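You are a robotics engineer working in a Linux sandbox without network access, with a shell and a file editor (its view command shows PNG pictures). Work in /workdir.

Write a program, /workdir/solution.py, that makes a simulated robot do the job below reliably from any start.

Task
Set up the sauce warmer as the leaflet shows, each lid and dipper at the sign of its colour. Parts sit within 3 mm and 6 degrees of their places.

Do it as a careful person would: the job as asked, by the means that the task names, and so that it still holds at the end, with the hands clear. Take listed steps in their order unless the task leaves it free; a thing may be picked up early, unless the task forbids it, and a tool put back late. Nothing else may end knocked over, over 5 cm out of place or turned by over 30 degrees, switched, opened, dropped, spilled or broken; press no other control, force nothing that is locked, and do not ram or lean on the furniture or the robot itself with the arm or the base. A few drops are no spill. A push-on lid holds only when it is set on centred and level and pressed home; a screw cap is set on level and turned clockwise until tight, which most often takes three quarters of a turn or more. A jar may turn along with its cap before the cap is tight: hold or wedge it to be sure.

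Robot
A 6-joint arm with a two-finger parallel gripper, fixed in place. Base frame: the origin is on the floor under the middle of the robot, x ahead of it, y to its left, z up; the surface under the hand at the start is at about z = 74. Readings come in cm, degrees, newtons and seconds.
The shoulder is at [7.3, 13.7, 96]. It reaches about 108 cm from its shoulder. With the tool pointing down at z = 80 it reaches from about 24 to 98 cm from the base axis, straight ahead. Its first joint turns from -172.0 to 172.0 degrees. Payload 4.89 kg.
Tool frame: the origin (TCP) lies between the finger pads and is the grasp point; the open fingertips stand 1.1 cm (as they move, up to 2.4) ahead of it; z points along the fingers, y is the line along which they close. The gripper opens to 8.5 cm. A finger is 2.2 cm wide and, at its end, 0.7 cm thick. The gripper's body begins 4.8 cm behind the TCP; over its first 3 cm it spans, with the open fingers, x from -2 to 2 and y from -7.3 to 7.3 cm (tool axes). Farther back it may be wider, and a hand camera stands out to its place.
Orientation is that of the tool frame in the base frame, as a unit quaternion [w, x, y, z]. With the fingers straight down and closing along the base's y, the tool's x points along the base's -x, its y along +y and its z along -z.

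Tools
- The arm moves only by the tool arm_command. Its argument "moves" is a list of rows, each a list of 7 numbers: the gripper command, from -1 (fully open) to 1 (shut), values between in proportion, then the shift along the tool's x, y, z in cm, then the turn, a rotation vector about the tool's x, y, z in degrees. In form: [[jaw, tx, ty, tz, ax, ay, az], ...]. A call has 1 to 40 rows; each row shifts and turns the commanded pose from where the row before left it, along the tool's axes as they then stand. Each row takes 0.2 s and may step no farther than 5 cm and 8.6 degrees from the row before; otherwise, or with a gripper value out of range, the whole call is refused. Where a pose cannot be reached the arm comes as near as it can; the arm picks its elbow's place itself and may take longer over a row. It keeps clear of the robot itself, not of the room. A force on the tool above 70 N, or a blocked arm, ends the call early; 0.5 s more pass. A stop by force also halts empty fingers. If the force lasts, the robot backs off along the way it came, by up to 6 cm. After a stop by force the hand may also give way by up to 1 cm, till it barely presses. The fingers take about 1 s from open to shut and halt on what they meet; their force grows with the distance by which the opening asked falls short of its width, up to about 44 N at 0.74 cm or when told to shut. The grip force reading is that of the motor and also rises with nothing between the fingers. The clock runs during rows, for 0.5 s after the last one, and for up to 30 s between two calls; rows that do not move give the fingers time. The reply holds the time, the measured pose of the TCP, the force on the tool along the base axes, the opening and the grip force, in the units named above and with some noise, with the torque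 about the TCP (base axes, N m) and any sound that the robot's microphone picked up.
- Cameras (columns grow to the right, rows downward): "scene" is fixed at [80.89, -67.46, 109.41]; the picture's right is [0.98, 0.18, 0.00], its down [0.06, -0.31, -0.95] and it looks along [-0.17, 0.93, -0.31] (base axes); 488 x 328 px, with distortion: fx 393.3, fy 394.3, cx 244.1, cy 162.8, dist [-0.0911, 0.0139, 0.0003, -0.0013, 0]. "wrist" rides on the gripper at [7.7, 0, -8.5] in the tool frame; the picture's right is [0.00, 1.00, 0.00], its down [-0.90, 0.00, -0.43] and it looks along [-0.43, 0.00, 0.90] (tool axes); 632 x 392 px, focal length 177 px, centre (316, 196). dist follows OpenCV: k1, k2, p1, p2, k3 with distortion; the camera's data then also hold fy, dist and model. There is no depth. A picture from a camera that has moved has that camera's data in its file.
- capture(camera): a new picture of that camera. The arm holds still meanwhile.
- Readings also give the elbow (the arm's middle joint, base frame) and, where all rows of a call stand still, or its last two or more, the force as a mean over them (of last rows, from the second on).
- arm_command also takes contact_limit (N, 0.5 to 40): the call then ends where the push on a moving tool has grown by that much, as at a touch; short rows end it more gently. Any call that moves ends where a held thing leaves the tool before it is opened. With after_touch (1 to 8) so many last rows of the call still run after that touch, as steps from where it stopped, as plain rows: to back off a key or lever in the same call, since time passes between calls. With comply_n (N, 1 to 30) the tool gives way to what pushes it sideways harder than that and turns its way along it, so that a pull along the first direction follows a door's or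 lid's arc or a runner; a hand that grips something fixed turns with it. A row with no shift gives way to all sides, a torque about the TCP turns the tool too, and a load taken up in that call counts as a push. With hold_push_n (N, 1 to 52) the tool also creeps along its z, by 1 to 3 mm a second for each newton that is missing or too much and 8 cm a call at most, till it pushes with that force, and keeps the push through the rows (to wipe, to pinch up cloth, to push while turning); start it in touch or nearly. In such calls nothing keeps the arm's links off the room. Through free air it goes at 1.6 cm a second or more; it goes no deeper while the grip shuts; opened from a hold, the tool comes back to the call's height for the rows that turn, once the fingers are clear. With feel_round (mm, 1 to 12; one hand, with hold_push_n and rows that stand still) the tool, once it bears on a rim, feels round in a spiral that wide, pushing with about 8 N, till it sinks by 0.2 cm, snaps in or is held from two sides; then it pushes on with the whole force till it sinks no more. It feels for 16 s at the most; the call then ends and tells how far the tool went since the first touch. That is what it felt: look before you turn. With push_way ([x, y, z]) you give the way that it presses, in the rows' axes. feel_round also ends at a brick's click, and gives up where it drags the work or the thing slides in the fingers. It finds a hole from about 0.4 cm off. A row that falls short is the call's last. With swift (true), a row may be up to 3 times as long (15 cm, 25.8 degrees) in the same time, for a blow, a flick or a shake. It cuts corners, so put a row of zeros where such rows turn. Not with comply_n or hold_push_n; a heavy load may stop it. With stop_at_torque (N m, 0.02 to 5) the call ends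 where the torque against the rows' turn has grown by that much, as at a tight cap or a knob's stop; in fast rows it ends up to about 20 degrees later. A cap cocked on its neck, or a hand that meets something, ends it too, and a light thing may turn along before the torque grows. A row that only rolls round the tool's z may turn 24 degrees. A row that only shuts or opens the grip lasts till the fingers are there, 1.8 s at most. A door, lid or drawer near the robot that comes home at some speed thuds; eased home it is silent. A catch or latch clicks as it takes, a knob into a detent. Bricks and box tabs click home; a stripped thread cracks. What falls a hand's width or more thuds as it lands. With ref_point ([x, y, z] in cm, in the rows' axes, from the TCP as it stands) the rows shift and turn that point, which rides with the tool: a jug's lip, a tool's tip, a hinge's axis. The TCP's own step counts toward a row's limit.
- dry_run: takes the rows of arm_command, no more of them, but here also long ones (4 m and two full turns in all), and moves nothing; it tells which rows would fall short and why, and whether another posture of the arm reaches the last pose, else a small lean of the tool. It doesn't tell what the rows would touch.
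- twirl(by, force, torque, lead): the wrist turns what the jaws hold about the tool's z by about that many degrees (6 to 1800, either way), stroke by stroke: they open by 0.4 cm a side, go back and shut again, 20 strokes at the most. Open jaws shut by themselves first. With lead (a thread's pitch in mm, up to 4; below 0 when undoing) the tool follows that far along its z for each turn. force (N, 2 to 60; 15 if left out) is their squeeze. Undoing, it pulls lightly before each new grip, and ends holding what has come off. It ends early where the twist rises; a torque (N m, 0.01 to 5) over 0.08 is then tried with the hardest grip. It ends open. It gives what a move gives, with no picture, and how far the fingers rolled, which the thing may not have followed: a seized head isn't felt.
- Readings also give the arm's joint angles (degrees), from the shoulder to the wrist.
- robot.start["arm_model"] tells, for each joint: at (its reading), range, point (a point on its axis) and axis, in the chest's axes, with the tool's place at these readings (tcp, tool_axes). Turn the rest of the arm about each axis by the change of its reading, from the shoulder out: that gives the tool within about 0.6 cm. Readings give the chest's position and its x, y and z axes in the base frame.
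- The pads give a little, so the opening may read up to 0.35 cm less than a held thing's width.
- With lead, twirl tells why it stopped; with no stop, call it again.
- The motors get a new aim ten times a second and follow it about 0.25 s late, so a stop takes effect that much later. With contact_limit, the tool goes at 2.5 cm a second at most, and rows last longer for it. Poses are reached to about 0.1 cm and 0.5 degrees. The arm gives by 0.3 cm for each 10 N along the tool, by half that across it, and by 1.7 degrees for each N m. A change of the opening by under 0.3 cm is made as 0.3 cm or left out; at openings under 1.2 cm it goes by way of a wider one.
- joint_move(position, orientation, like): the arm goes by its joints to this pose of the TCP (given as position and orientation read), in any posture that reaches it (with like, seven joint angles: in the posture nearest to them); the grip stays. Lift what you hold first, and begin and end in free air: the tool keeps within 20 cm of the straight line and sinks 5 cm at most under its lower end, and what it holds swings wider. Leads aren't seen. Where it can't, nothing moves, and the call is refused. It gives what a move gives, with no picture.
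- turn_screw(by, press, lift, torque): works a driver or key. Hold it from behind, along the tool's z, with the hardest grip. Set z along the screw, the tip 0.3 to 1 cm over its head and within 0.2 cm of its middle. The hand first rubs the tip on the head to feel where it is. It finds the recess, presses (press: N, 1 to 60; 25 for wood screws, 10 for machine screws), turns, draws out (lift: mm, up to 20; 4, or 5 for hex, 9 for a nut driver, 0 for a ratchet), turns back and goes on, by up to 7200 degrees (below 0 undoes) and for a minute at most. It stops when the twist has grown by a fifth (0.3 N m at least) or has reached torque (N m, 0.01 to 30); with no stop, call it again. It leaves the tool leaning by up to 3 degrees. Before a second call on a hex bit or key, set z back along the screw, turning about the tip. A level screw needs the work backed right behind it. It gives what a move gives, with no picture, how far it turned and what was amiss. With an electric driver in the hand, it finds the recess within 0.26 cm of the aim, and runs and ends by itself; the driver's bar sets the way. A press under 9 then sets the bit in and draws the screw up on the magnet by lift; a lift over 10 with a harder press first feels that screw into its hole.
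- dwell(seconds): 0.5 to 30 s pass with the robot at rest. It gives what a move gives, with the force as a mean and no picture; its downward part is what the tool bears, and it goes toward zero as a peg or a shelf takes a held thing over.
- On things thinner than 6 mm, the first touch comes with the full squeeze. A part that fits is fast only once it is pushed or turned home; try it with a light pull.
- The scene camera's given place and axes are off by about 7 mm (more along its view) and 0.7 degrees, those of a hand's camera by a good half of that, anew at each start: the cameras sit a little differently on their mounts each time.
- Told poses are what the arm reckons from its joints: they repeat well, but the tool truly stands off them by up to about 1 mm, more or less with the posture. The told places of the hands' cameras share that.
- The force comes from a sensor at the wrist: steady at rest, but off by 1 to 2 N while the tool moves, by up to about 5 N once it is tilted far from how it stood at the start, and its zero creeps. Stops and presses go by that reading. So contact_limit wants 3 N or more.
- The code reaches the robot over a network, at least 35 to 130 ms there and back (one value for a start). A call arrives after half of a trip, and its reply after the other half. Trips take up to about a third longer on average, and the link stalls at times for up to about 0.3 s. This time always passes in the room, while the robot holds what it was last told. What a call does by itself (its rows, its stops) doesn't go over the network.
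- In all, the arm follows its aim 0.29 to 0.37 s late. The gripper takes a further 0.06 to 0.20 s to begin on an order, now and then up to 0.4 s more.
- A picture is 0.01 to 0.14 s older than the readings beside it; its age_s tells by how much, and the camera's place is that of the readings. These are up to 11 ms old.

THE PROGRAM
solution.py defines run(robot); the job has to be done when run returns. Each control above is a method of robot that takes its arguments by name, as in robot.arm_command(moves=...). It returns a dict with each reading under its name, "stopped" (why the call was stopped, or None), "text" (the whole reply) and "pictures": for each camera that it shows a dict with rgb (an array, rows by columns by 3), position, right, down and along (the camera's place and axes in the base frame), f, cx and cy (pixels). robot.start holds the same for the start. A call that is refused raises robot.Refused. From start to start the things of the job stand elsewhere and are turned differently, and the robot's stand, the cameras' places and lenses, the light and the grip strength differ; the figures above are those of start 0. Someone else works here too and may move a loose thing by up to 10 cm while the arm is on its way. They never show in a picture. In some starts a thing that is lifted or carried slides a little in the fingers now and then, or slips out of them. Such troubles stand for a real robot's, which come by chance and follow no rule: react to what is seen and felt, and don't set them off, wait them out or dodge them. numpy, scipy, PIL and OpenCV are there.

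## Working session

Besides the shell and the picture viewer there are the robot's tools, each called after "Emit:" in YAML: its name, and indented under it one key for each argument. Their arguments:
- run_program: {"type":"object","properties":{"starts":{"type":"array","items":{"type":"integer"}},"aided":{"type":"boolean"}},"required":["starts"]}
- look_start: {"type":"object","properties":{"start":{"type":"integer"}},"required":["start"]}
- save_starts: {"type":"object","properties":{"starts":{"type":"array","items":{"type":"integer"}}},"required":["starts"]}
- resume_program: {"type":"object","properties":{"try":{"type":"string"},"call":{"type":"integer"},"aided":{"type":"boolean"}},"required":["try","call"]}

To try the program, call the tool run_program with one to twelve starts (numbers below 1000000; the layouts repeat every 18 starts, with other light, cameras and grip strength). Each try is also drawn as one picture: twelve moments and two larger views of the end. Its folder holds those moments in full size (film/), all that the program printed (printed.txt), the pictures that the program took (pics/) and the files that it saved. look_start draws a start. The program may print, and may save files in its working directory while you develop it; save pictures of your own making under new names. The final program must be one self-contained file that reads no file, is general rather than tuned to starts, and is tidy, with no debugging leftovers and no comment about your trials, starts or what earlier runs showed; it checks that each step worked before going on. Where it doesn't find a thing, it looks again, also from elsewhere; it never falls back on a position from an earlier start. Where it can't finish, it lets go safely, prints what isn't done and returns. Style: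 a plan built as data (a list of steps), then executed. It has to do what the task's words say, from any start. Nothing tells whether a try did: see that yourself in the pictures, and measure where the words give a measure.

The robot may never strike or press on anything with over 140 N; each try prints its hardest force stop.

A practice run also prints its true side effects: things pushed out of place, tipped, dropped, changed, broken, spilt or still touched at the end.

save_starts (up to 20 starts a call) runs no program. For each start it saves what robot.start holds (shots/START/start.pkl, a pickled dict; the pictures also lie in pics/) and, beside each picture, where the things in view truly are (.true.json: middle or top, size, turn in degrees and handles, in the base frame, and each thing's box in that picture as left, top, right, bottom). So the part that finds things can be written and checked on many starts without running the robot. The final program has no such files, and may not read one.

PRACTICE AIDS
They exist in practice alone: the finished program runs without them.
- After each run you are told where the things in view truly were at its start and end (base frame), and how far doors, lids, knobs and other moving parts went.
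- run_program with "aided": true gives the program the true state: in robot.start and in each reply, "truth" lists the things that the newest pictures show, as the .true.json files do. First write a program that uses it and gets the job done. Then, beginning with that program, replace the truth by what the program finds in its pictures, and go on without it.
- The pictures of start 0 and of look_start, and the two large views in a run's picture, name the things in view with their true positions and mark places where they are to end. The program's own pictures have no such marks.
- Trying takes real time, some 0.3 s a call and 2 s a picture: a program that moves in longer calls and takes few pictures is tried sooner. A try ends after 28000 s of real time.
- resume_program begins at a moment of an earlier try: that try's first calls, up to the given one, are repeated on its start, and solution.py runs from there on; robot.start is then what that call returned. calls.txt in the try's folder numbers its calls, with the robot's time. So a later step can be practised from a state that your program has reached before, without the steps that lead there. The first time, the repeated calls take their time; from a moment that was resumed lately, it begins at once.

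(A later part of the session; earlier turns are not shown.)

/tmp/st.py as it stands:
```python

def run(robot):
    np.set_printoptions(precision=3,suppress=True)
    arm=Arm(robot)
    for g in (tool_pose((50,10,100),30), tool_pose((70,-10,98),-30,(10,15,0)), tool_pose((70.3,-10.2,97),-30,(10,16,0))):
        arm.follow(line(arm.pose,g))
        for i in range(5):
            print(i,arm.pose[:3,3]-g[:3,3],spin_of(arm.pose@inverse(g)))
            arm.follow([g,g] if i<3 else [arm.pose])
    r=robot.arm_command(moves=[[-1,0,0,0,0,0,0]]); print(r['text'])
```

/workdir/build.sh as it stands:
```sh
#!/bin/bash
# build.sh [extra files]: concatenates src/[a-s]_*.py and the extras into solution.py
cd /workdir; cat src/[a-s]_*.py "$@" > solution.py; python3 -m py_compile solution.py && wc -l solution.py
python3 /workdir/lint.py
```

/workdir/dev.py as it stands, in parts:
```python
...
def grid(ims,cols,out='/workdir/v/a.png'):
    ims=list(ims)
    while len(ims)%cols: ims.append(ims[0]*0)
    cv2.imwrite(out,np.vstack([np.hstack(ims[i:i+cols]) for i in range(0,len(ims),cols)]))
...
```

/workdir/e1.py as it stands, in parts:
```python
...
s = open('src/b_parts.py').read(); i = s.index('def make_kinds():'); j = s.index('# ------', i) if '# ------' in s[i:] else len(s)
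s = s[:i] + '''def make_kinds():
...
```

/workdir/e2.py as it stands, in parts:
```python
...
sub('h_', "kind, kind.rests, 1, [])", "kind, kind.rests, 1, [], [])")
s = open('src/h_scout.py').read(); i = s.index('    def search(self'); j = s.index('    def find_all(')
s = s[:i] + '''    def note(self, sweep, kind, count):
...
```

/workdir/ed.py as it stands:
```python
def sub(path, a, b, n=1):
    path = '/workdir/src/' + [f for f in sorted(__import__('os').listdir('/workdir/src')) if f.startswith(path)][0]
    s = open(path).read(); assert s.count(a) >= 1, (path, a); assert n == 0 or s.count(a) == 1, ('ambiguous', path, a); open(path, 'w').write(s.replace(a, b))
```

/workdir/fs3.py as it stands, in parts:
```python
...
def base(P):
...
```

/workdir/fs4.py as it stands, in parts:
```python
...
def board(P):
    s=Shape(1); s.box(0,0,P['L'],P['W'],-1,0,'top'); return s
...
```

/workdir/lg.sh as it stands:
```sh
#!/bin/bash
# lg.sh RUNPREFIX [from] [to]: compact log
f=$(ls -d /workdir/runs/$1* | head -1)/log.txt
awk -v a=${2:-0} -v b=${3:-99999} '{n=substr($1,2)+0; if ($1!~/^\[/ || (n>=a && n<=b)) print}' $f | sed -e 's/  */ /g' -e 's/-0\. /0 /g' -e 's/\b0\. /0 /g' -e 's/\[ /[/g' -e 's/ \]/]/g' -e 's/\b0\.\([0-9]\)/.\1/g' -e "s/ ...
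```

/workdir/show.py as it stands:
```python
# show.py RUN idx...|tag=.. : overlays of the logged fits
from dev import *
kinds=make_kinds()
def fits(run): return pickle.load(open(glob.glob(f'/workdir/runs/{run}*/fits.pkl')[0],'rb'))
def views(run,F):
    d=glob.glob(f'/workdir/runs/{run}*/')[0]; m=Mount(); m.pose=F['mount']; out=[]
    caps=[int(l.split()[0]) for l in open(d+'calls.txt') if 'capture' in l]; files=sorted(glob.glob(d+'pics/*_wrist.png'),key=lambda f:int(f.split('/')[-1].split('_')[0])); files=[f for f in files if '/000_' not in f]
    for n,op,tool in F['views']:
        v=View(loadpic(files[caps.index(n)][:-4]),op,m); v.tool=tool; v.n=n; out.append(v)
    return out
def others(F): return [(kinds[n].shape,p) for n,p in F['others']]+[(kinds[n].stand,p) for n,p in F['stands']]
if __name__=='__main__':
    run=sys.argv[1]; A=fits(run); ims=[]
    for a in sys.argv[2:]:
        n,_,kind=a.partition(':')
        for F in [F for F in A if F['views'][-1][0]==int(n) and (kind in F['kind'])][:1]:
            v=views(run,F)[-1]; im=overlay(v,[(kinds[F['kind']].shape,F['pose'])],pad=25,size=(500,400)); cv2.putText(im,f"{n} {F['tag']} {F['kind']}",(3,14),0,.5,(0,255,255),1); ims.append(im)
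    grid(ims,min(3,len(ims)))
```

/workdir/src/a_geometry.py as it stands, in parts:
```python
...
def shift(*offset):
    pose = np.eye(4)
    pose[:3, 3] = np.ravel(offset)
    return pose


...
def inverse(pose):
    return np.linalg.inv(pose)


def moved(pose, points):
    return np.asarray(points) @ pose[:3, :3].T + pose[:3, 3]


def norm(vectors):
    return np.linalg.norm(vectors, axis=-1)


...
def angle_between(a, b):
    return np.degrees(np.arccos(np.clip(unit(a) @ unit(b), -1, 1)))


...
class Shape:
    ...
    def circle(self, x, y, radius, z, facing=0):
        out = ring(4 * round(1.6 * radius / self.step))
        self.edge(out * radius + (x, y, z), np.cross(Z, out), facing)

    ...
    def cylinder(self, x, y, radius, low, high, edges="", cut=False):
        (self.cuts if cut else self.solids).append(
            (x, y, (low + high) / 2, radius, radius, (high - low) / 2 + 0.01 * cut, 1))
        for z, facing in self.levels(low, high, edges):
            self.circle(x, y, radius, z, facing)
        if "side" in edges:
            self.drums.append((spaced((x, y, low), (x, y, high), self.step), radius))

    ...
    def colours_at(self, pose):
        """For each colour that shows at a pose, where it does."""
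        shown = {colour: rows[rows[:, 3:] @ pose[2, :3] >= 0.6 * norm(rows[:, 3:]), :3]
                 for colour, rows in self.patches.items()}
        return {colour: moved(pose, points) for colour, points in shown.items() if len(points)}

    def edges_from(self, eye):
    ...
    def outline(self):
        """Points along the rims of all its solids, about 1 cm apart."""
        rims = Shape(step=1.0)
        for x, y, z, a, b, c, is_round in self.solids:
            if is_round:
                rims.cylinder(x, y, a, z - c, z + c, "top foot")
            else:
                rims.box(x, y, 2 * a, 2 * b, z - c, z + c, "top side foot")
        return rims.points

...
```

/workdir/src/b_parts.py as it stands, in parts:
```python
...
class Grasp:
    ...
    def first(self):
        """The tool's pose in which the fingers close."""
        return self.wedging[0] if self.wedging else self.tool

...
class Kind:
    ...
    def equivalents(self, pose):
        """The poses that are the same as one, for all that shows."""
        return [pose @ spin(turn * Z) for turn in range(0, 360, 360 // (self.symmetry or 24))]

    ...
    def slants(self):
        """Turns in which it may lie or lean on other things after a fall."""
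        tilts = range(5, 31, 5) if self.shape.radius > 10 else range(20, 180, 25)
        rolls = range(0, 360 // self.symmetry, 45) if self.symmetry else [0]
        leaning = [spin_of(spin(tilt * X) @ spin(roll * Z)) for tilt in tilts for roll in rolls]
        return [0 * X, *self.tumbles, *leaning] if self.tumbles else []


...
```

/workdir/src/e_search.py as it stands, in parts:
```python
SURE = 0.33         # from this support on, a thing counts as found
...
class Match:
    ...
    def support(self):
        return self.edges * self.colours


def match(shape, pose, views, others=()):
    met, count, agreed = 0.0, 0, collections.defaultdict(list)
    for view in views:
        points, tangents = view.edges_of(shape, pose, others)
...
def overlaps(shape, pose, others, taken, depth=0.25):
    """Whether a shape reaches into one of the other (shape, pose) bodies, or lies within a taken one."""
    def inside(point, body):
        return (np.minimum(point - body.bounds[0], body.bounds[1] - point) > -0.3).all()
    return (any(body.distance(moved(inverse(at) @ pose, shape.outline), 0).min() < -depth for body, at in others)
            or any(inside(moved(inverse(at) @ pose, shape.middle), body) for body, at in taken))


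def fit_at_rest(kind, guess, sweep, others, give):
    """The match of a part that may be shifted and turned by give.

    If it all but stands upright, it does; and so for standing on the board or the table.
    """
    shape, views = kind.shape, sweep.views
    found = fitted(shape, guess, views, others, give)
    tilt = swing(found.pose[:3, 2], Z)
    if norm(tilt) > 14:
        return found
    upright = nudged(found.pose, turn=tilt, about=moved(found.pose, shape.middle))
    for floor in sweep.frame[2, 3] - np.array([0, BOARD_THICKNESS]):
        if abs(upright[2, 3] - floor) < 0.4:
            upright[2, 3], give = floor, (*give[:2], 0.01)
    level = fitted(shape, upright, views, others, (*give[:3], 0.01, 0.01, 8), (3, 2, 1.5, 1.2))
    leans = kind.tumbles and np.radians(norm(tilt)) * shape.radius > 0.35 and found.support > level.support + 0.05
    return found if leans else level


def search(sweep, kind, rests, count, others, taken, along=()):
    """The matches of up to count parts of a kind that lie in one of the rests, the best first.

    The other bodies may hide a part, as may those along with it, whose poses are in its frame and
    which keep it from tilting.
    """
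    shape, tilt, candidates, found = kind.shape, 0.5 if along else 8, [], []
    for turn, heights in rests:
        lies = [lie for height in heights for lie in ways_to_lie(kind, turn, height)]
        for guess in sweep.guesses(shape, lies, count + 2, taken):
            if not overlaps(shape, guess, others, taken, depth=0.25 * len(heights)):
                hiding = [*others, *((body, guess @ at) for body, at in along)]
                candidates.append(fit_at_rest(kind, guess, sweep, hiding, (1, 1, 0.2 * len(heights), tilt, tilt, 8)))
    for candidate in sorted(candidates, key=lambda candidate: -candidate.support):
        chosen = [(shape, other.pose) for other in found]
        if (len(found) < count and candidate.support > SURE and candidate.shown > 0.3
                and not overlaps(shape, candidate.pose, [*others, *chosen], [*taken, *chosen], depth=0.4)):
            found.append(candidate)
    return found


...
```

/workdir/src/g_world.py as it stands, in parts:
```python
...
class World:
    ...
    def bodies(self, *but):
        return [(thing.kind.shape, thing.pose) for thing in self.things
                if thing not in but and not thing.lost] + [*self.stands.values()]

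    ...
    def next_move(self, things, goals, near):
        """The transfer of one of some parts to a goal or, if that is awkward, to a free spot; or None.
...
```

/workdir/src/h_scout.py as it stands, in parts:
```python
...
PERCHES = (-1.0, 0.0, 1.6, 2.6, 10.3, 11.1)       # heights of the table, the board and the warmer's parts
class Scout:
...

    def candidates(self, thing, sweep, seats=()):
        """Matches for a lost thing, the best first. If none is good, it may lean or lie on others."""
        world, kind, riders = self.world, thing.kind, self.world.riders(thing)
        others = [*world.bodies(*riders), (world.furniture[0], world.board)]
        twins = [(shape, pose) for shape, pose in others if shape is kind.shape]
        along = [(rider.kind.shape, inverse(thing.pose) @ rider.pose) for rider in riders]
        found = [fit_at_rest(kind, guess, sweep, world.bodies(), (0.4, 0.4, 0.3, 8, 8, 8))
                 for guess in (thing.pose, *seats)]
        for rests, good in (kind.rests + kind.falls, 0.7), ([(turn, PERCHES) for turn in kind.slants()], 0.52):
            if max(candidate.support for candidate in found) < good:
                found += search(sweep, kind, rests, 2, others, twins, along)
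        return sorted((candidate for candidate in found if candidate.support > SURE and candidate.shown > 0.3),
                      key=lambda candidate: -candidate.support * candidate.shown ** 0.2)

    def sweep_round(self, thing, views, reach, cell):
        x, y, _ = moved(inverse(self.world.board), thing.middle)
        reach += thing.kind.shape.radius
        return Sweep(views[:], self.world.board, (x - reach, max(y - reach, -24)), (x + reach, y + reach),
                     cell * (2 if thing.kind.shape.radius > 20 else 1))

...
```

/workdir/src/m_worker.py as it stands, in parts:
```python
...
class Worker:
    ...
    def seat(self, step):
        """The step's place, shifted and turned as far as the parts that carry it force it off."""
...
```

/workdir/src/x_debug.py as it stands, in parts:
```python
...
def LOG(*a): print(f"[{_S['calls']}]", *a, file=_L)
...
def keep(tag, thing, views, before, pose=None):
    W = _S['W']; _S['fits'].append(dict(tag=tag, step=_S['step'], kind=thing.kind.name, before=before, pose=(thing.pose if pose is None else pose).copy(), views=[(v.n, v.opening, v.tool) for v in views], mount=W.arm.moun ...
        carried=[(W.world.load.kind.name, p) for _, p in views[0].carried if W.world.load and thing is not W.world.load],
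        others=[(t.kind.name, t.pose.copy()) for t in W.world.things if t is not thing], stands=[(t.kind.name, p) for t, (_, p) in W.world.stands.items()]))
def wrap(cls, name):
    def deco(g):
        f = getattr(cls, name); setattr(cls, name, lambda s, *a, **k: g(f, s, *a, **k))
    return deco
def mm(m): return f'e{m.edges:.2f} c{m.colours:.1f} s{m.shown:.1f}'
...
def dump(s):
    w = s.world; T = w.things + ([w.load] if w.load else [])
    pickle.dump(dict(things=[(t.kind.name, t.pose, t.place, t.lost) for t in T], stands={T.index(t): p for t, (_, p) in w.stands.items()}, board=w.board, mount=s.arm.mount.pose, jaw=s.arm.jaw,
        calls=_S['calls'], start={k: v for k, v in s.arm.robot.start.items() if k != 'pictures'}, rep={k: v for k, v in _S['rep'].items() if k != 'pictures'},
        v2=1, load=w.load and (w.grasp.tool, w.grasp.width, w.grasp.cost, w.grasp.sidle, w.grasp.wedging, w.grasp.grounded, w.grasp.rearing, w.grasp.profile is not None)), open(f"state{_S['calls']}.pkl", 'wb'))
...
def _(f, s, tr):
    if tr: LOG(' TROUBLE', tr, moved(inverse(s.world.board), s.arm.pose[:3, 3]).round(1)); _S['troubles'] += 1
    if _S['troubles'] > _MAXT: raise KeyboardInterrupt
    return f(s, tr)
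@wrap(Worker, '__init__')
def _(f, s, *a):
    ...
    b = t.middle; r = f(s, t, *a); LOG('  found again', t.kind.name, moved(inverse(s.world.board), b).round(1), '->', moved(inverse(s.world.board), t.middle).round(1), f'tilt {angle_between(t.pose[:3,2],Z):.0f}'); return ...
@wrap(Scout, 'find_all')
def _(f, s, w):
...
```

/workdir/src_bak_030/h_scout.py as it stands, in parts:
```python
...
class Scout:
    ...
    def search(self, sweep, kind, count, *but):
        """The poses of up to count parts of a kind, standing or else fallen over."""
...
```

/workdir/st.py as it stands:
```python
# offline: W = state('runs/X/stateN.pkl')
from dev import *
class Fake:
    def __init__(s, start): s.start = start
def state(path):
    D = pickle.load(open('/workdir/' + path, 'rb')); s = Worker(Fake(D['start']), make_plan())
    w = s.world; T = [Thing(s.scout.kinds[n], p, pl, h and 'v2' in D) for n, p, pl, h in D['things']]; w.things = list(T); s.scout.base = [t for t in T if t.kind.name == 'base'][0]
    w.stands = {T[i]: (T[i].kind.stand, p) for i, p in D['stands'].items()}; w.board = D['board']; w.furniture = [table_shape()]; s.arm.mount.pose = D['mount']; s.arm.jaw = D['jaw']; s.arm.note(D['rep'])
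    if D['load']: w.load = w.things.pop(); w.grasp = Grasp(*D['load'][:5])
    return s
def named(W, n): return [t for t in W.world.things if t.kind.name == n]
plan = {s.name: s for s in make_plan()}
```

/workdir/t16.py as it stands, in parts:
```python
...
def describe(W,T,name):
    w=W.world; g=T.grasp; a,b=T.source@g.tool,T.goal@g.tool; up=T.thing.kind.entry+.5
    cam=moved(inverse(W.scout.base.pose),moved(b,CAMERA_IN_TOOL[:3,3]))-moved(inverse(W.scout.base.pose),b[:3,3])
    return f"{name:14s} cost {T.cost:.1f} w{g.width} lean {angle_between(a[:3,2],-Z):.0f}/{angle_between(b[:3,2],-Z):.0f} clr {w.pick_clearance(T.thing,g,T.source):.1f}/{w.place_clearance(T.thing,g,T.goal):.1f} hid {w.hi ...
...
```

```bash
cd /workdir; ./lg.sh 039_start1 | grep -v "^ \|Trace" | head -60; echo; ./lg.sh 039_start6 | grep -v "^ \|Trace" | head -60
```

```text
[52] search yellow dipper 2 [] 3s
[52] board [39.06 -23.46 75.26] -90.0 mount [-.14 -.01 -.34] [-.09 -.18 -.34] base [45.57 -23.48 75.26] [0 0 0.]
[52] left candle: pick at [-2.1 -6.1 1.1] tilt 0 cost 1.3 w4.38 lean 0/0 clr 1.6/.9 hid .0
[60] hold w4.36 e0.63 c1.0 s0.6 [-.03 .03 0] [-.3 -.7 0] | true [-.05 -.07 -.19] tilt 0
[62] INJECT left candle [-4.1 -2.8 9.]
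[63] TROUBLE the arm was stopped on its way: test drop [-4.1 -2.8 9.]
[77] search candle 7 ['e0.79 c1.0 s1.7', 'e0.79 c1.0 s1.0'] 2s
[86] examine candle True e0.62 c1.0 s2.6 [.04 -.06 -.22] [0 -177.6 1.9] | true [.01 -.01 -.31] tilt 0
[86] found again candle [-4.1 -2.8 6.6] -> [-2.2 -6.2 1.1] tilt 4
[105] left candle: pick at [-2.2 -6.2 1.1] tilt 4 cost 1.5 w4.38 lean 4/0 clr 1.4/.9 hid .0
[113] hold w4.39 e0.51 c0.8 s0.7 [-.12 0 0] [0 -1.1 0] | true [-.09 -.06 -.28] tilt 1
[116] hold w4.39 e0.50 c1.0 s0.7 [0 0 0.] [0 0 0.] | true [-.13 -.06 -.29] tilt 3
[118] hold w4.39 e0.58 c1.0 s0.6 [0 0 0.] [0 0 -0.] | true [-.1 -.1 -.26] tilt 3
[120] home True [.01 -.03 .15] stopped
[123] SITS candle True [.05 .01 0] [.1 .2 0] | true [-.1 -.08 -.25] tilt 0 inbase [-9.1 -1. 2.9]
[123] middle candle: pick at [11.8 -16.3 1.1] tilt 0 cost 2.0 w4.38 lean 0/0 clr 1.6/.9 hid .0
[127] refit candle True e0.44 c1.0 s0.8 [.01 .06 0] [0 0 -0.]
[131] hold w4.32 e0.57 c1.0 s0.6 [0 .04 0] [-.3 -.2 0] | true [-.04 -.01 -.32] tilt 1
[133] CMD {} None | ['heard: thud, thud']
[133] INJECT middle candle [8.9 -10.9 7.5]
[134] TROUBLE the arm was stopped on its way: test drop [8.9 -10.9 7.5]
[148] search candle 7 ['e0.77 c1.0 s0.9', 'e0.67 c1.0 s0.9'] 2s
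[157] search candle 7 ['e0.75 c1.0 s1.0'] 1s
[157] examine candle True e0.75 c1.0 s1.0 [-.19 .02 .08] [-.8 -6.5 -.1] | true [-18.21 -.1 1.47] tilt 0
[157] found again candle [8.8 -10.8 5.] -> [9.1 5.5 1.2] tilt 174
[176] refit candle True e0.71 c1.0 s3.5 [-.17 .03 0] [.7 .9 0]
[176] SITS candle True [-.12 .04 .01] [.7 1.2 0] | true [.05 -.04 -.26] tilt 0 inbase [-9.1 -1. 2.9]
[176] TROUBLE no grasp is clear [5.2 3.4 19.5]
[197] examine candle True e0.70 c1.0 s1.1 [.02 -.05 -.03] [-.8 1.8 -.1] | true [-18.03 -.01 1.19] tilt 0
[197] found again candle [9.1 5.5 1.2] -> [9. 5.5 1.4] tilt 176
[197] QUIT middle candle no grasp is clear
[197] TROUBLE no grasp is clear [9.9 5.7 13.2]
[218] search candle 7 ['e0.74 c1.0 s1.0'] 2s
[218] examine candle True e0.74 c1.0 s1.0 [-.18 .04 .31] [2.2 -5.9 0] | true [-18.21 -.09 1.49] tilt 0
[218] found again candle [9. 5.5 1.4] -> [9.2 5.5 1.2] tilt 174
[218] QUIT right candle no grasp is clear
[218] left panel: pick at [20.9 10.8 4.6] tilt 0 cost .3 w0.5 lean 0/0 clr 1.9/3.0 hid .0
[226] hold w0.49 e0.39 c1.0 s0.8 [.02 0 0] [0 .3 0] 
[228] INJECT left panel [5. 8.4 15.9]
[229] TROUBLE the arm was stopped on its way: test drop [5. 8.4 15.9]
[243] search panel 3 [] 2s
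StopIteration

[243] END 562s real, cpu 201s, clock 482.0

[51] board [53.55 7.5 75.2] -44.9 mount [.38 .04 -.27] [-.35 .03 .04] base [58.15 12.12 75.2] [0 0 -0.]
[51] left candle: pick at [3.9 -13.3 1.1] tilt 0 cost 1.1 w4.38 lean 0/0 clr 1.6/.9 hid .0
[55] refit candle True e0.48 c1.0 s0.8 [.09 .06 0] [-.1 .1 0]
[59] hold w4.37 e0.69 c1.0 s0.6 [-.07 -.03 0] [0 -1.2 0] | true [.06 .02 -.28] tilt 1
[61] INJECT left candle [-7.2 2.8 9.6]
[62] TROUBLE the arm was stopped on its way: test drop [-7.2 2.8 9.6]
[76] search candle 7 ['e0.65 c1.0 s0.4', 'e0.63 c1.0 s1.1'] 1s
[85] search candle 7 ['e0.78 c1.0 s1.0'] 1s
[85] examine candle True e0.78 c1.0 s1.0 [-.24 -.01 .15] [2.5 -5.9 .1] | true [7.43 -9.94 1.94] tilt 0
[85] found again candle [-7.2 2.8 7.1] -> [-8.9 5.5 1.2] tilt 175
[104] TROUBLE no grasp is clear [5.2 3.5 19.5]
[125] search candle 7 ['e0.74 c1.0 s1.0'] 2s
[125] examine candle True e0.74 c1.0 s1.0 [-.14 .06 .25] [2.5 -3.8 0] | true [7.44 -9.96 1.93] tilt 0
[125] found again candle [-8.9 5.5 1.2] -> [-8.9 5.5 1.2] tilt 174
[125] QUIT left candle no grasp is clear
[125] TROUBLE no grasp is clear [-8. 5.6 13.2]
[137] search candle 7 ['e0.55 c1.0 s0.4', 'e0.34 c1.0 s0.9'] 2s
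[146] search candle 7 ['e0.77 c1.0 s1.0'] 1s
[146] examine candle True e0.77 c1.0 s1.0 [-.14 .07 .3] [1.3 -1.1 .2] | true [7.43 -9.97 1.96] tilt 0
[146] found again candle [-8.9 5.5 1.2] -> [-8.9 5.5 1.1] tilt 175
[146] QUIT middle candle no grasp is clear
[146] right candle: pick at [-9.6 -14.6 1.1] tilt 0 cost 1.1 w4.38 lean 0/0 clr 1.6/.9 hid .0
[154] hold w4.39 e0.76 c1.0 s0.6 [-.15 -.03 -.01] [-.1 -1.6 0] | true [.16 -.09 -.07] tilt 1
[156] INJECT right candle [2.1 -2.1 9.]
[157] TROUBLE the arm was stopped on its way: test drop [2.1 -2.1 9.]
[171] search candle 7 ['e0.78 c1.0 s1.1', 'e0.66 c1.0 s0.4'] 1s
[180] search candle 7 ['e0.71 c1.0 s1.0'] 1s
[180] examine candle True e0.71 c1.0 s1.0 [-.12 .12 .19] [-2.7 -2.2 .5] | true [-10.54 -9.99 1.92] tilt 0
[180] found again candle [2. -2.1 6.6] -> [9.1 5.6 1.2] tilt 174
[199] TROUBLE no grasp is clear [5.2 3.5 19.5]
[220] search candle 7 ['e0.72 c1.0 s1.0'] 1s
[220] examine candle True e0.72 c1.0 s1.0 [-.14 .1 .26] [1.4 -4.4 -.2] | true [-10.57 -9.96 1.94] tilt 0
[220] found again candle [9.1 5.6 1.2] -> [9.1 5.5 1.2] tilt 174
[220] QUIT right candle no grasp is clear
[220] left panel: pick at [20.8 10.8 4.6] tilt 0 cost .2 w0.5 lean 0/0 clr 1.8/3.0 hid .0
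[228] hold w0.48 e0.28 c1.0 s0.6 [.08 0 0] [0 .2 0] 
[230] INJECT left panel [-1.4 7.4 16.]
[231] TROUBLE the arm was stopped on its way: test drop [-1.4 7.4 16.]
[245] search panel 3 [] 2s
StopIteration

[245] END 560s real, cpu 193s, clock 489.5
```

```bash
cd /workdir && cat pic.py; grep capture runs/039_start1/calls.txt | tail -4;  grep capture runs/039_start6/calls.txt | tail -4; python3 - <<'E'
import cv2,glob,numpy as np
ims=[]
for r in ('039_start1','039_start6'):
    f=sorted(glob.glob(f'/workdir/runs/{r}/pics/*_wrist.png'),key=lambda f:int(f.split('/')[-1].split('_')[0]))[-4:]
    ims.append(np.hstack([cv2.resize(cv2.imread(x)[:300,100:530],None,fx=1.5,fy=1.5) for x in f[::2]]))
cv2.imwrite('/workdir/v/a.png',np.vstack(ims))
E
```

```text
# pic.py RUN cols scale call...: montage of the wrist pictures taken at these calls
import sys,glob,cv2,numpy as np
d=glob.glob(f'/workdir/runs/{sys.argv[1]}*/')[0]; cols,s=int(sys.argv[2]),float(sys.argv[3])
caps=[int(l.split()[0]) for l in open(d+'calls.txt') if 'capture' in l]; files=sorted((f for f in glob.glob(d+'pics/*_wrist.png') if '/000_' not in f),key=lambda f:int(f.split('/')[-1].split('_')[0])); caps=caps[-len(files):]
ims=[]
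for n in map(int,sys.argv[4:]):
    i=int(np.argmin(abs(np.array(caps)-n))); im=cv2.resize((255*(cv2.imread(files[i])/255.)**.8).astype(np.uint8),None,fx=s,fy=s,interpolation=cv2.INTER_AREA if s<1 else cv2.INTER_CUBIC); cv2.putText(im,str(caps[i]),(3,14),0,.5,(0,255,255),1); ims.append(im)
while len(ims)%cols: ims.append(ims[0]*0)
cv2.imwrite('/workdir/v/a.png',np.vstack([np.hstack(ims[i:i+cols]) for i in range(0,len(ims),cols)]))
234 474.5 s capture
237 477.0 s capture
240 479.4 s capture
243 482.0 s capture
236 481.7 s capture
239 484.2 s capture
242 486.9 s capture
245 489.6 s capture
```

View /workdir/v/a.png

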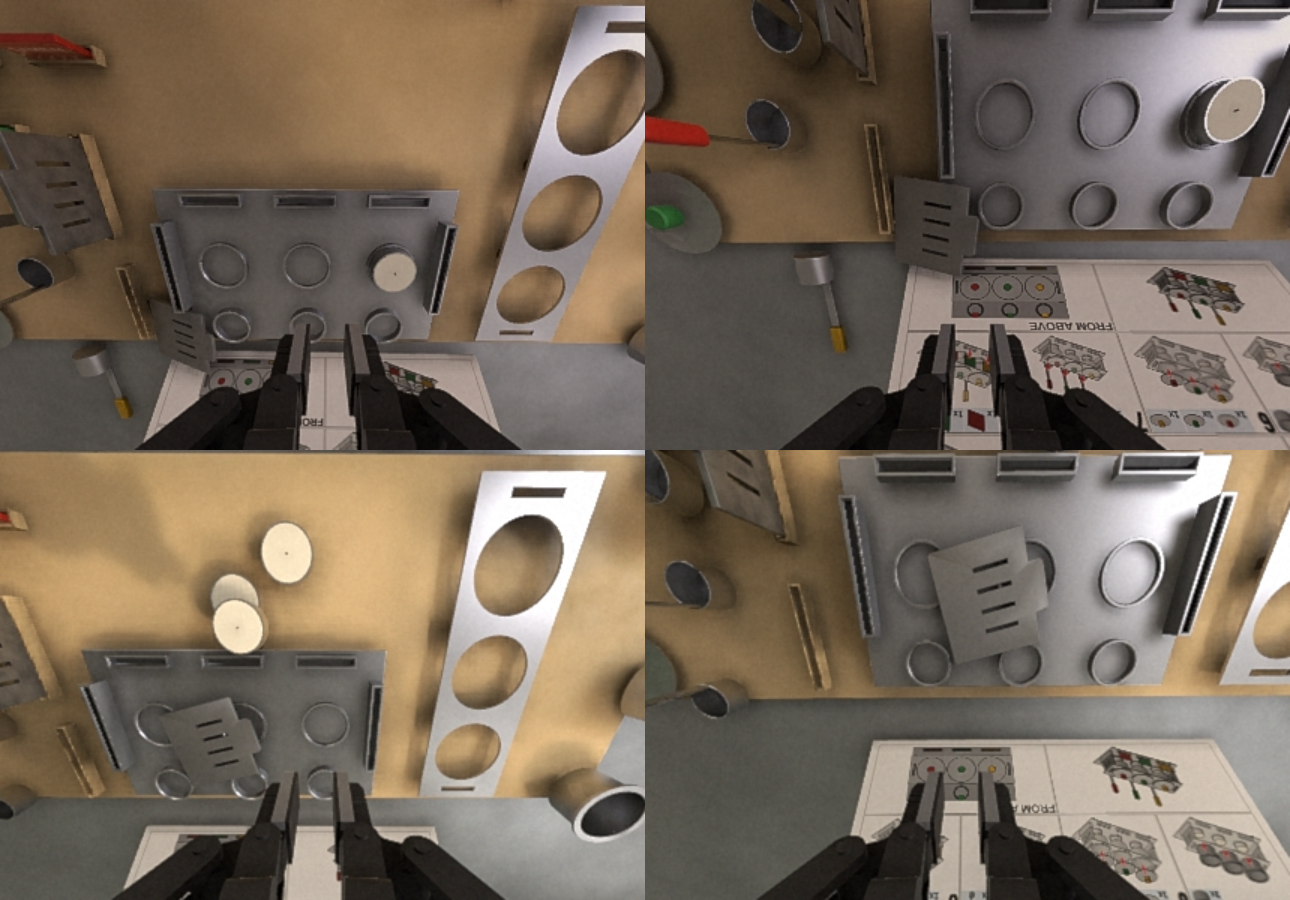

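```bash
cd /workdir && python3 - <<'E'
from ed import sub
sub('a_', '''        shown = {colour: rows[rows[:, 3:] @ pose[2, :3] >= 0.6 * norm(rows[:, 3:]), :3]
                 for colour, rows in self.patches.items()}
        return {colour: moved(pose, points) for colour, points in shown.items() if len(points)}
''', '''        up = {colour: np.where(rows[:, 3:].any(1), rows[:, 3:] @ pose[2, :3], 1)
              for colour, rows in self.patches.items()}
        least = min(0.6, max(values.max() for values in up.values()) - 0.05)
        return {colour: moved(pose, rows[up[colour] > least, :3])
                for colour, rows in self.patches.items() if up[colour].max() > least}
''')
sub('a_', '''                rims.cylinder(x, y, a, z - c, z + c, "top foot")
''', '''                for level in (z - c, z, z + c) if c > 1 else (z - c, z + c):
                    rims.circle(x, y, a, level)
''')
sub('a_', '"""Points along the rims of all its solids, about 1 cm apart."""', '"""Points about 1 cm apart along the rims of all its solids, and round the middle of tall round ones."""')
sub('h_', '''        found = [fit_at_rest(kind, guess, sweep, world.bodies(), (0.4, 0.4, 0.3, 8, 8, 8))
                 for guess in (thing.pose, *seats)]
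''', '''        found = [fit_at_rest(kind, guess, sweep, world.bodies(), (0.4, 0.4, 0.3, 8, 8, 8))
                 for guess in (thing.pose, *seats)]
        found = [candidate for candidate in found if is_sound(kind.shape, candidate, others, twins)]
''')
sub('h_', "if max(candidate.support for candidate in found) < good:", "if all(candidate.support < good for candidate in found):")
sub('h_', '''        return sorted((candidate for candidate in found if candidate.support > SURE and candidate.shown > 0.3),
                      key=lambda candidate: -candidate.support * candidate.shown ** 0.2)
''', '''        return sorted(found, key=lambda candidate: -candidate.support * candidate.shown ** 0.2)
''')
sub('e_', '''        if (len(found) < count and candidate.support > SURE and candidate.shown > 0.3
                and not overlaps(shape, candidate.pose, [*others, *chosen], [*taken, *chosen], depth=0.4)):
''', '''        if len(found) < count and is_sound(shape, candidate, [*others, *chosen], [*taken, *chosen]):
''')
sub('e_', '''def fit_at_rest(''', '''def is_sound(shape, found, others, taken):
    return found.support > SURE and found.shown > 0.3 and not overlaps(shape, found.pose, others, taken, depth=0.4)


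def fit_at_rest(''')
sub('x_', '''@wrap(Scout, 'find_all')''', '''@wrap(Scout, 'candidates')
def _(f, s, t, sweep, seats=()):
    keep('cand', t, sweep.views, t.pose); _S['fits'][-1].update(seats=list(seats), grid=(sweep.grid[0, 0, :2], sweep.grid[-1, -1, :2], sweep.cell), lost=[u.lost for u in s.world.things if u is not t]); r = f(s, t, sweep, seats)
    LOG('  cands', [f"{mm(x)} {moved(inverse(s.world.board) @ x.pose, t.kind.shape.middle).round(1)} t{angle_between(x.pose[:3,2],Z):.0f}" for x in r[:3]]); return r
@wrap(Scout, 'find_all')''')
sub('x_', "    if _S['troubles'] > _MAXT: raise KeyboardInterrupt\n", "    if _S['troubles'] > _MAXT: raise KeyboardInterrupt\n    if tr and s.world.load: dump(s)\n")
E
cat > t52.py <<'E'
from st import *
import show
def caps(run,calls,op,W):
    return show.views(run,dict(mount=W.arm.mount.pose,views=[(n,op,None) for n in calls]))
for run,st,calls,at in (('039_start1',218,(234,237,240,243),(5,8.4,8)),('039_start6',220,(236,239,242,245),(-1.4,7.4,8))):
    W=state(f'runs/{run}/state{st}.pkl'); w=W.world; t=min(named(W,'panel'),key=lambda t:norm(moved(inverse(w.board),t.middle)-(20.9,10.8,4.6)))
    w.things=[u for u in w.things if not(u.kind.name=='candle' and abs(moved(inverse(w.board),u.middle)[1]-5.5)<.5 and u.place is None)]
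    t.pose=w.board@shift(*at); t.lost=True; V=caps(run,calls,1.7,W); t0=time.time()
    R=W.scout.candidates(t,W.scout.sweep_round(t,V,1.5*7+6,.25),[W.scout.base.pose@plan[n].place for n in ('left panel','right panel')])
    print(run,time.time()-t0,[(round(x.support,2),round(x.shown,1),moved(inverse(w.board)@x.pose,t.kind.shape.middle),(inverse(w.board)@x.pose)[2,:3]) for x in R])
E
./build.sh; python3 t52.py
```

```text
2078 solution.py
long lines: []
039_start1 92.05433440208435 [(np.float64(0.7), 1.8, array([15.66, 15.17,  1.87]), array([ 0.94, -0.04,  0.35])), (np.float64(0.68), 0.4, array([ 3.13, -2.4 ,  7.34]), array([ 0.09,  0.12, -0.99]))]
039_start6 102.01785635948181 [(np.float64(0.77), 2.0, array([2.99, 7.35, 3.  ]), array([-1.  , -0.06, -0.01])), (np.float64(0.47), 0.5, array([ 6.  , 19.84,  5.  ]), array([0.36, 0.03, 0.93]))]
```

```bash
cd /workdir && python3 - <<'E'
from ed import sub
s=open('src/h_scout.py').read()
i=s.index('    def candidates(self'); j=s.index('    def sweep_round')
s=s[:i]+'''    def candidates(self, thing, sweep, seats=()):
        """Matches for a lost thing, the best first. If none is good, it may lean or lie on others."""
        world, kind, riders = self.world, thing.kind, self.world.riders(thing)
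        others = [*world.bodies(*riders), (world.furniture[0], world.board)]
        twins = [(shape, pose) for shape, pose in others if shape is kind.shape]
        along = [(rider.kind.shape, inverse(thing.pose) @ rider.pose) for rider in riders]

        def borne(matches):
            return [found for found in matches if is_sound(kind.shape, found, others, twins)
                    and overlaps(kind.shape, found.pose, others, [], depth=-0.7)]
        found = borne(fit_at_rest(kind, guess, sweep, world.bodies(), (0.4, 0.4, 0.3, 8, 8, 8))
                      for guess in (thing.pose, *seats))
        if all(candidate.merit < 0.78 for candidate in found):
            found += search(sweep, kind, kind.rests + kind.falls, 2, others, twins, along)
        if all(candidate.merit < 0.58 for candidate in found):
            found += borne(search(sweep, kind, [(turn, PERCHES) for turn in kind.slants()], 4, others, twins, along))
        return sorted(found, key=lambda candidate: -candidate.merit)

'''+s[j:]
open('src/h_scout.py','w').write(s)
sub('d_', '''        return self.edges * self.colours
''', '''        return self.edges * self.colours

    @property
    def merit(self):
        return self.support * self.shown ** 0.2
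''') if 'return self.edges * self.colours' in open('src/d_vision.py').read() else sub('e_', '''        return self.edges * self.colours
''', '''        return self.edges * self.colours

    @property
    def merit(self):
        return self.support * self.shown ** 0.2
''')
s=open('t52.py').read()+'''    t.pose=R[0].pose; t.lost=False; pickle.dump(t.pose,open(f'sv/panel{st}.pkl','wb')); goals=t.kind.equivalents(W.seat(plan['left panel'])); t0=time.time(); T=w.next_move([t],goals,W.arm.pose)
    from t16 import describe
    print(T and (describe(W,T,'panel'),T.goal[2,2],T.grasp.rearing),time.time()-t0)
'''
open('t52.py','w').write(s)
E
./build.sh; python3 t52.py
```

```text
2086 solution.py
long lines: []
039_start1 125.76333856582642 [(np.float64(0.7), 1.8, array([15.66, 15.17,  1.87]), array([ 0.94, -0.04,  0.35])), (np.float64(0.68), 0.4, array([ 3.13, -2.4 ,  7.34]), array([ 0.09,  0.12, -0.99])), (np.float64(0.61), 0.5, array([ 3.86, 18.03,  3.82]), array([ 0.3 , -0.33, -0.9 ])), (np.float64(0.54), 0.5, array([-2.11, -2.51,  6.68]), array([ 0.01,  0.66, -0.75]))]
('panel          cost 4.6 w3.96 lean 35/35 clr 0.9/3.0 hid 0.00 cam [11.  0.]', np.float64(0.9999999995503922), True) 1.1113510131835938
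039_start6 120.42516684532166 [(np.float64(0.77), 2.0, array([2.99, 7.35, 3.  ]), array([-1.  , -0.06, -0.01])), (np.float64(0.59), 0.4, array([-0.92, 20.37,  3.36]), array([ 0.42, -0.44, -0.8 ])), (np.float64(0.48), 0.4, array([-4.9 , -2.41,  7.4 ]), array([ 0.07,  0.25, -0.97]))]
('panel          cost 5.5 w3.96 lean 56/35 clr 0.7/3.0 hid 0.00 cam [11.  0.]', np.float64(0.9999999968190066), True) 1.3859727382659912
```

```bash
cd /workdir && echo '{"p":{"candle":0.7,"panel":1},"skip":["plate","pot","lid","dipper","sign"],"seed":1}' > inject.txt; ./build.sh src/x_debug.py
```

```text
2246 solution.py
long lines: []
```

Emit:
run_program:
  starts: [3,8]
  aided: true

```text
start 3: the program ran to its end; ended at 1626 s after 521 calls; force stops 0; side effects: none; picture: runs/040_start3/film.png
truly, at the start (base frame, cm): warmer base middle [62.9, 29.7, 77.0], turned -45.0 degrees; warming candle middle [47.5, 24.5, 76.1], turned 165.0 degrees; sauce pot middle [22.8, 44.4, 77.6], turned -45.0 degrees; yellow knob lid middle [87.5, -4.7, 76.6], turned -100.0 degrees; yellow dipper middle [92.9, 29.3, 75.9], turned -47.0 degrees; yellow dhal sign middle [70.0, -4.2, 77.2], turned -45.0 degrees; warming candle middle [42.4, 17.4, 76.1], turned -125.0 degrees; sauce pot middle [29.0, 53.9, 77.6], turned 128.0 degrees; green knob lid middle [101.2, 4.1, 76.3], turned 77.0 degrees; green dipper middle [74.4, 5.4, 82.0], turned -39.0 degrees; green chutney sign middle [73.9, -0.4, 77.2], turned -45.0 degrees; warming candle middle [61.6, 10.0, 76.1], turned 19.0 degrees; sauce pot middle [44.1, 63.1, 77.6], turned -43.0 degrees; red knob lid middle [77.6, -10.5, 76.6], turned -45.0 degrees; red dipper middle [81.1, 7.7, 82.0], turned -45.0 degrees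; red sambal sign middle [63.6, 2.1, 77.2], turned -45.0 degrees
truly, at the end (base frame, cm): warmer base middle [62.9, 29.7, 77.0], turned -45.0 degrees; warming candle middle [68.6, 22.6, 77.9], turned 161.0 degrees; sauce pot middle [22.8, 44.4, 77.6], turned -45.0 degrees; yellow knob lid middle [87.5, -4.7, 76.6], turned -100.0 degrees; yellow dipper middle [92.9, 29.3, 75.9], turned -47.0 degrees; yellow dhal sign middle [70.0, -4.2, 77.2], turned -45.0 degrees; warming candle middle [55.9, 35.5, 77.9], turned 111.0 degrees; sauce pot middle [29.0, 53.9, 77.6], turned 128.0 degrees; green knob lid middle [101.2, 4.1, 76.3], turned 77.0 degrees; green dipper middle [74.4, 5.4, 82.0], turned -39.0 degrees; green chutney sign middle [73.9, -0.4, 77.2], turned -45.0 degrees; warming candle middle [62.3, 29.0, 77.9], turned 34.0 degrees; sauce pot middle [44.1, 63.1, 77.6], turned -43.0 degrees; red knob lid middle [77.6, -10.5, 76.6], turned -45.0 degrees; red dipper middle [81.1, 7.7, 82.0], turned -45.0 degrees; red sambal sign middle [63.6, 2.1, 77.2], turned -45.0 degrees
left candle: the arm was stopped on its way: test drop
right candle: the arm was stopped on its way: test drop
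left panel: the arm was stopped on its way: test drop
left panel: the panel is not to be seen any more
left panel: the panel is not to be seen any more
right panel: not where it was: panel
right panel: not where it was: panel
right panel: the panel is not to be seen any more
right panel: the panel is not to be seen any more
the warmer is set up

start 8: the program ran to its end; ended at 1030 s after 472 calls; force stops 0; side effects: none; picture: runs/040_start8/film.png
truly, at the start (base frame, cm): warmer base middle [50.8, 26.3, 77.0], turned -45.0 degrees; warming candle middle [48.5, 6.2, 76.1], turned -160.0 degrees; sauce pot middle [10.5, 40.7, 77.6], turned -45.0 degrees; yellow knob lid middle [78.4, -10.1, 76.3], turned 175.0 degrees; yellow dipper middle [76.4, 11.0, 82.0], turned -45.0 degrees; yellow dhal sign middle [58.2, -7.5, 77.2], turned -45.0 degrees; warming candle middle [44.8, 12.9, 76.1], turned -80.0 degrees; sauce pot middle [19.3, 51.1, 77.6], turned -44.0 degrees; green knob lid middle [89.5, 5.1, 76.3], turned -63.0 degrees; green dipper middle [66.3, 0.8, 82.0], turned -45.0 degrees; green chutney sign middle [62.0, -3.6, 77.2], turned -45.0 degrees; warming candle middle [37.8, 21.1, 76.1], turned -49.0 degrees; sauce pot middle [25.2, 58.9, 77.6], turned -48.0 degrees; red knob lid middle [66.4, -16.8, 76.6], turned -122.0 degrees; red dipper middle [71.4, 5.9, 82.0], turned -45.0 degrees; red sambal sign middle [51.7, -1.2, 77.2], turned -45.0 degrees
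truly, at the end (base frame, cm): warmer base middle [50.8, 26.4, 77.0], turned -45.0 degrees; warming candle middle [43.8, 31.9, 77.9], turned -111.0 degrees; sauce pot middle [10.5, 40.7, 77.6], turned -45.0 degrees; yellow knob lid middle [78.4, -10.1, 76.3], turned 175.0 degrees; yellow dipper middle [76.4, 11.0, 82.0], turned -45.0 degrees; yellow dhal sign middle [58.2, -7.5, 77.2], turned -45.0 degrees; warming candle middle [50.1, 25.6, 77.9], turned -62.0 degrees; sauce pot middle [19.3, 51.1, 77.6], turned -44.0 degrees; green knob lid middle [89.5, 5.1, 76.3], turned -63.0 degrees; green dipper middle [66.3, 0.8, 82.0], turned -45.0 degrees; green chutney sign middle [62.0, -3.6, 77.2], turned -45.0 degrees; warming candle middle [56.6, 19.3, 77.9], turned -66.0 degrees; sauce pot middle [25.2, 58.9, 77.6], turned -48.0 degrees; red knob lid middle [66.4, -16.8, 76.6], turned -122.0 degrees; red dipper middle [71.4, 5.9, 82.0], turned -45.0 degrees; red sambal sign middle [51.7, -1.2, 77.2], turned -45.0 degrees
left candle: it slipped out of the fingers
left candle: the arm was stopped on its way: test drop
middle candle: the arm was stopped on its way: test drop
right candle: the arm was stopped on its way: test drop
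left panel: the arm was stopped on its way: test drop
right panel: no grasp is clear
right panel: no grasp is clear
the warmer is set up
```

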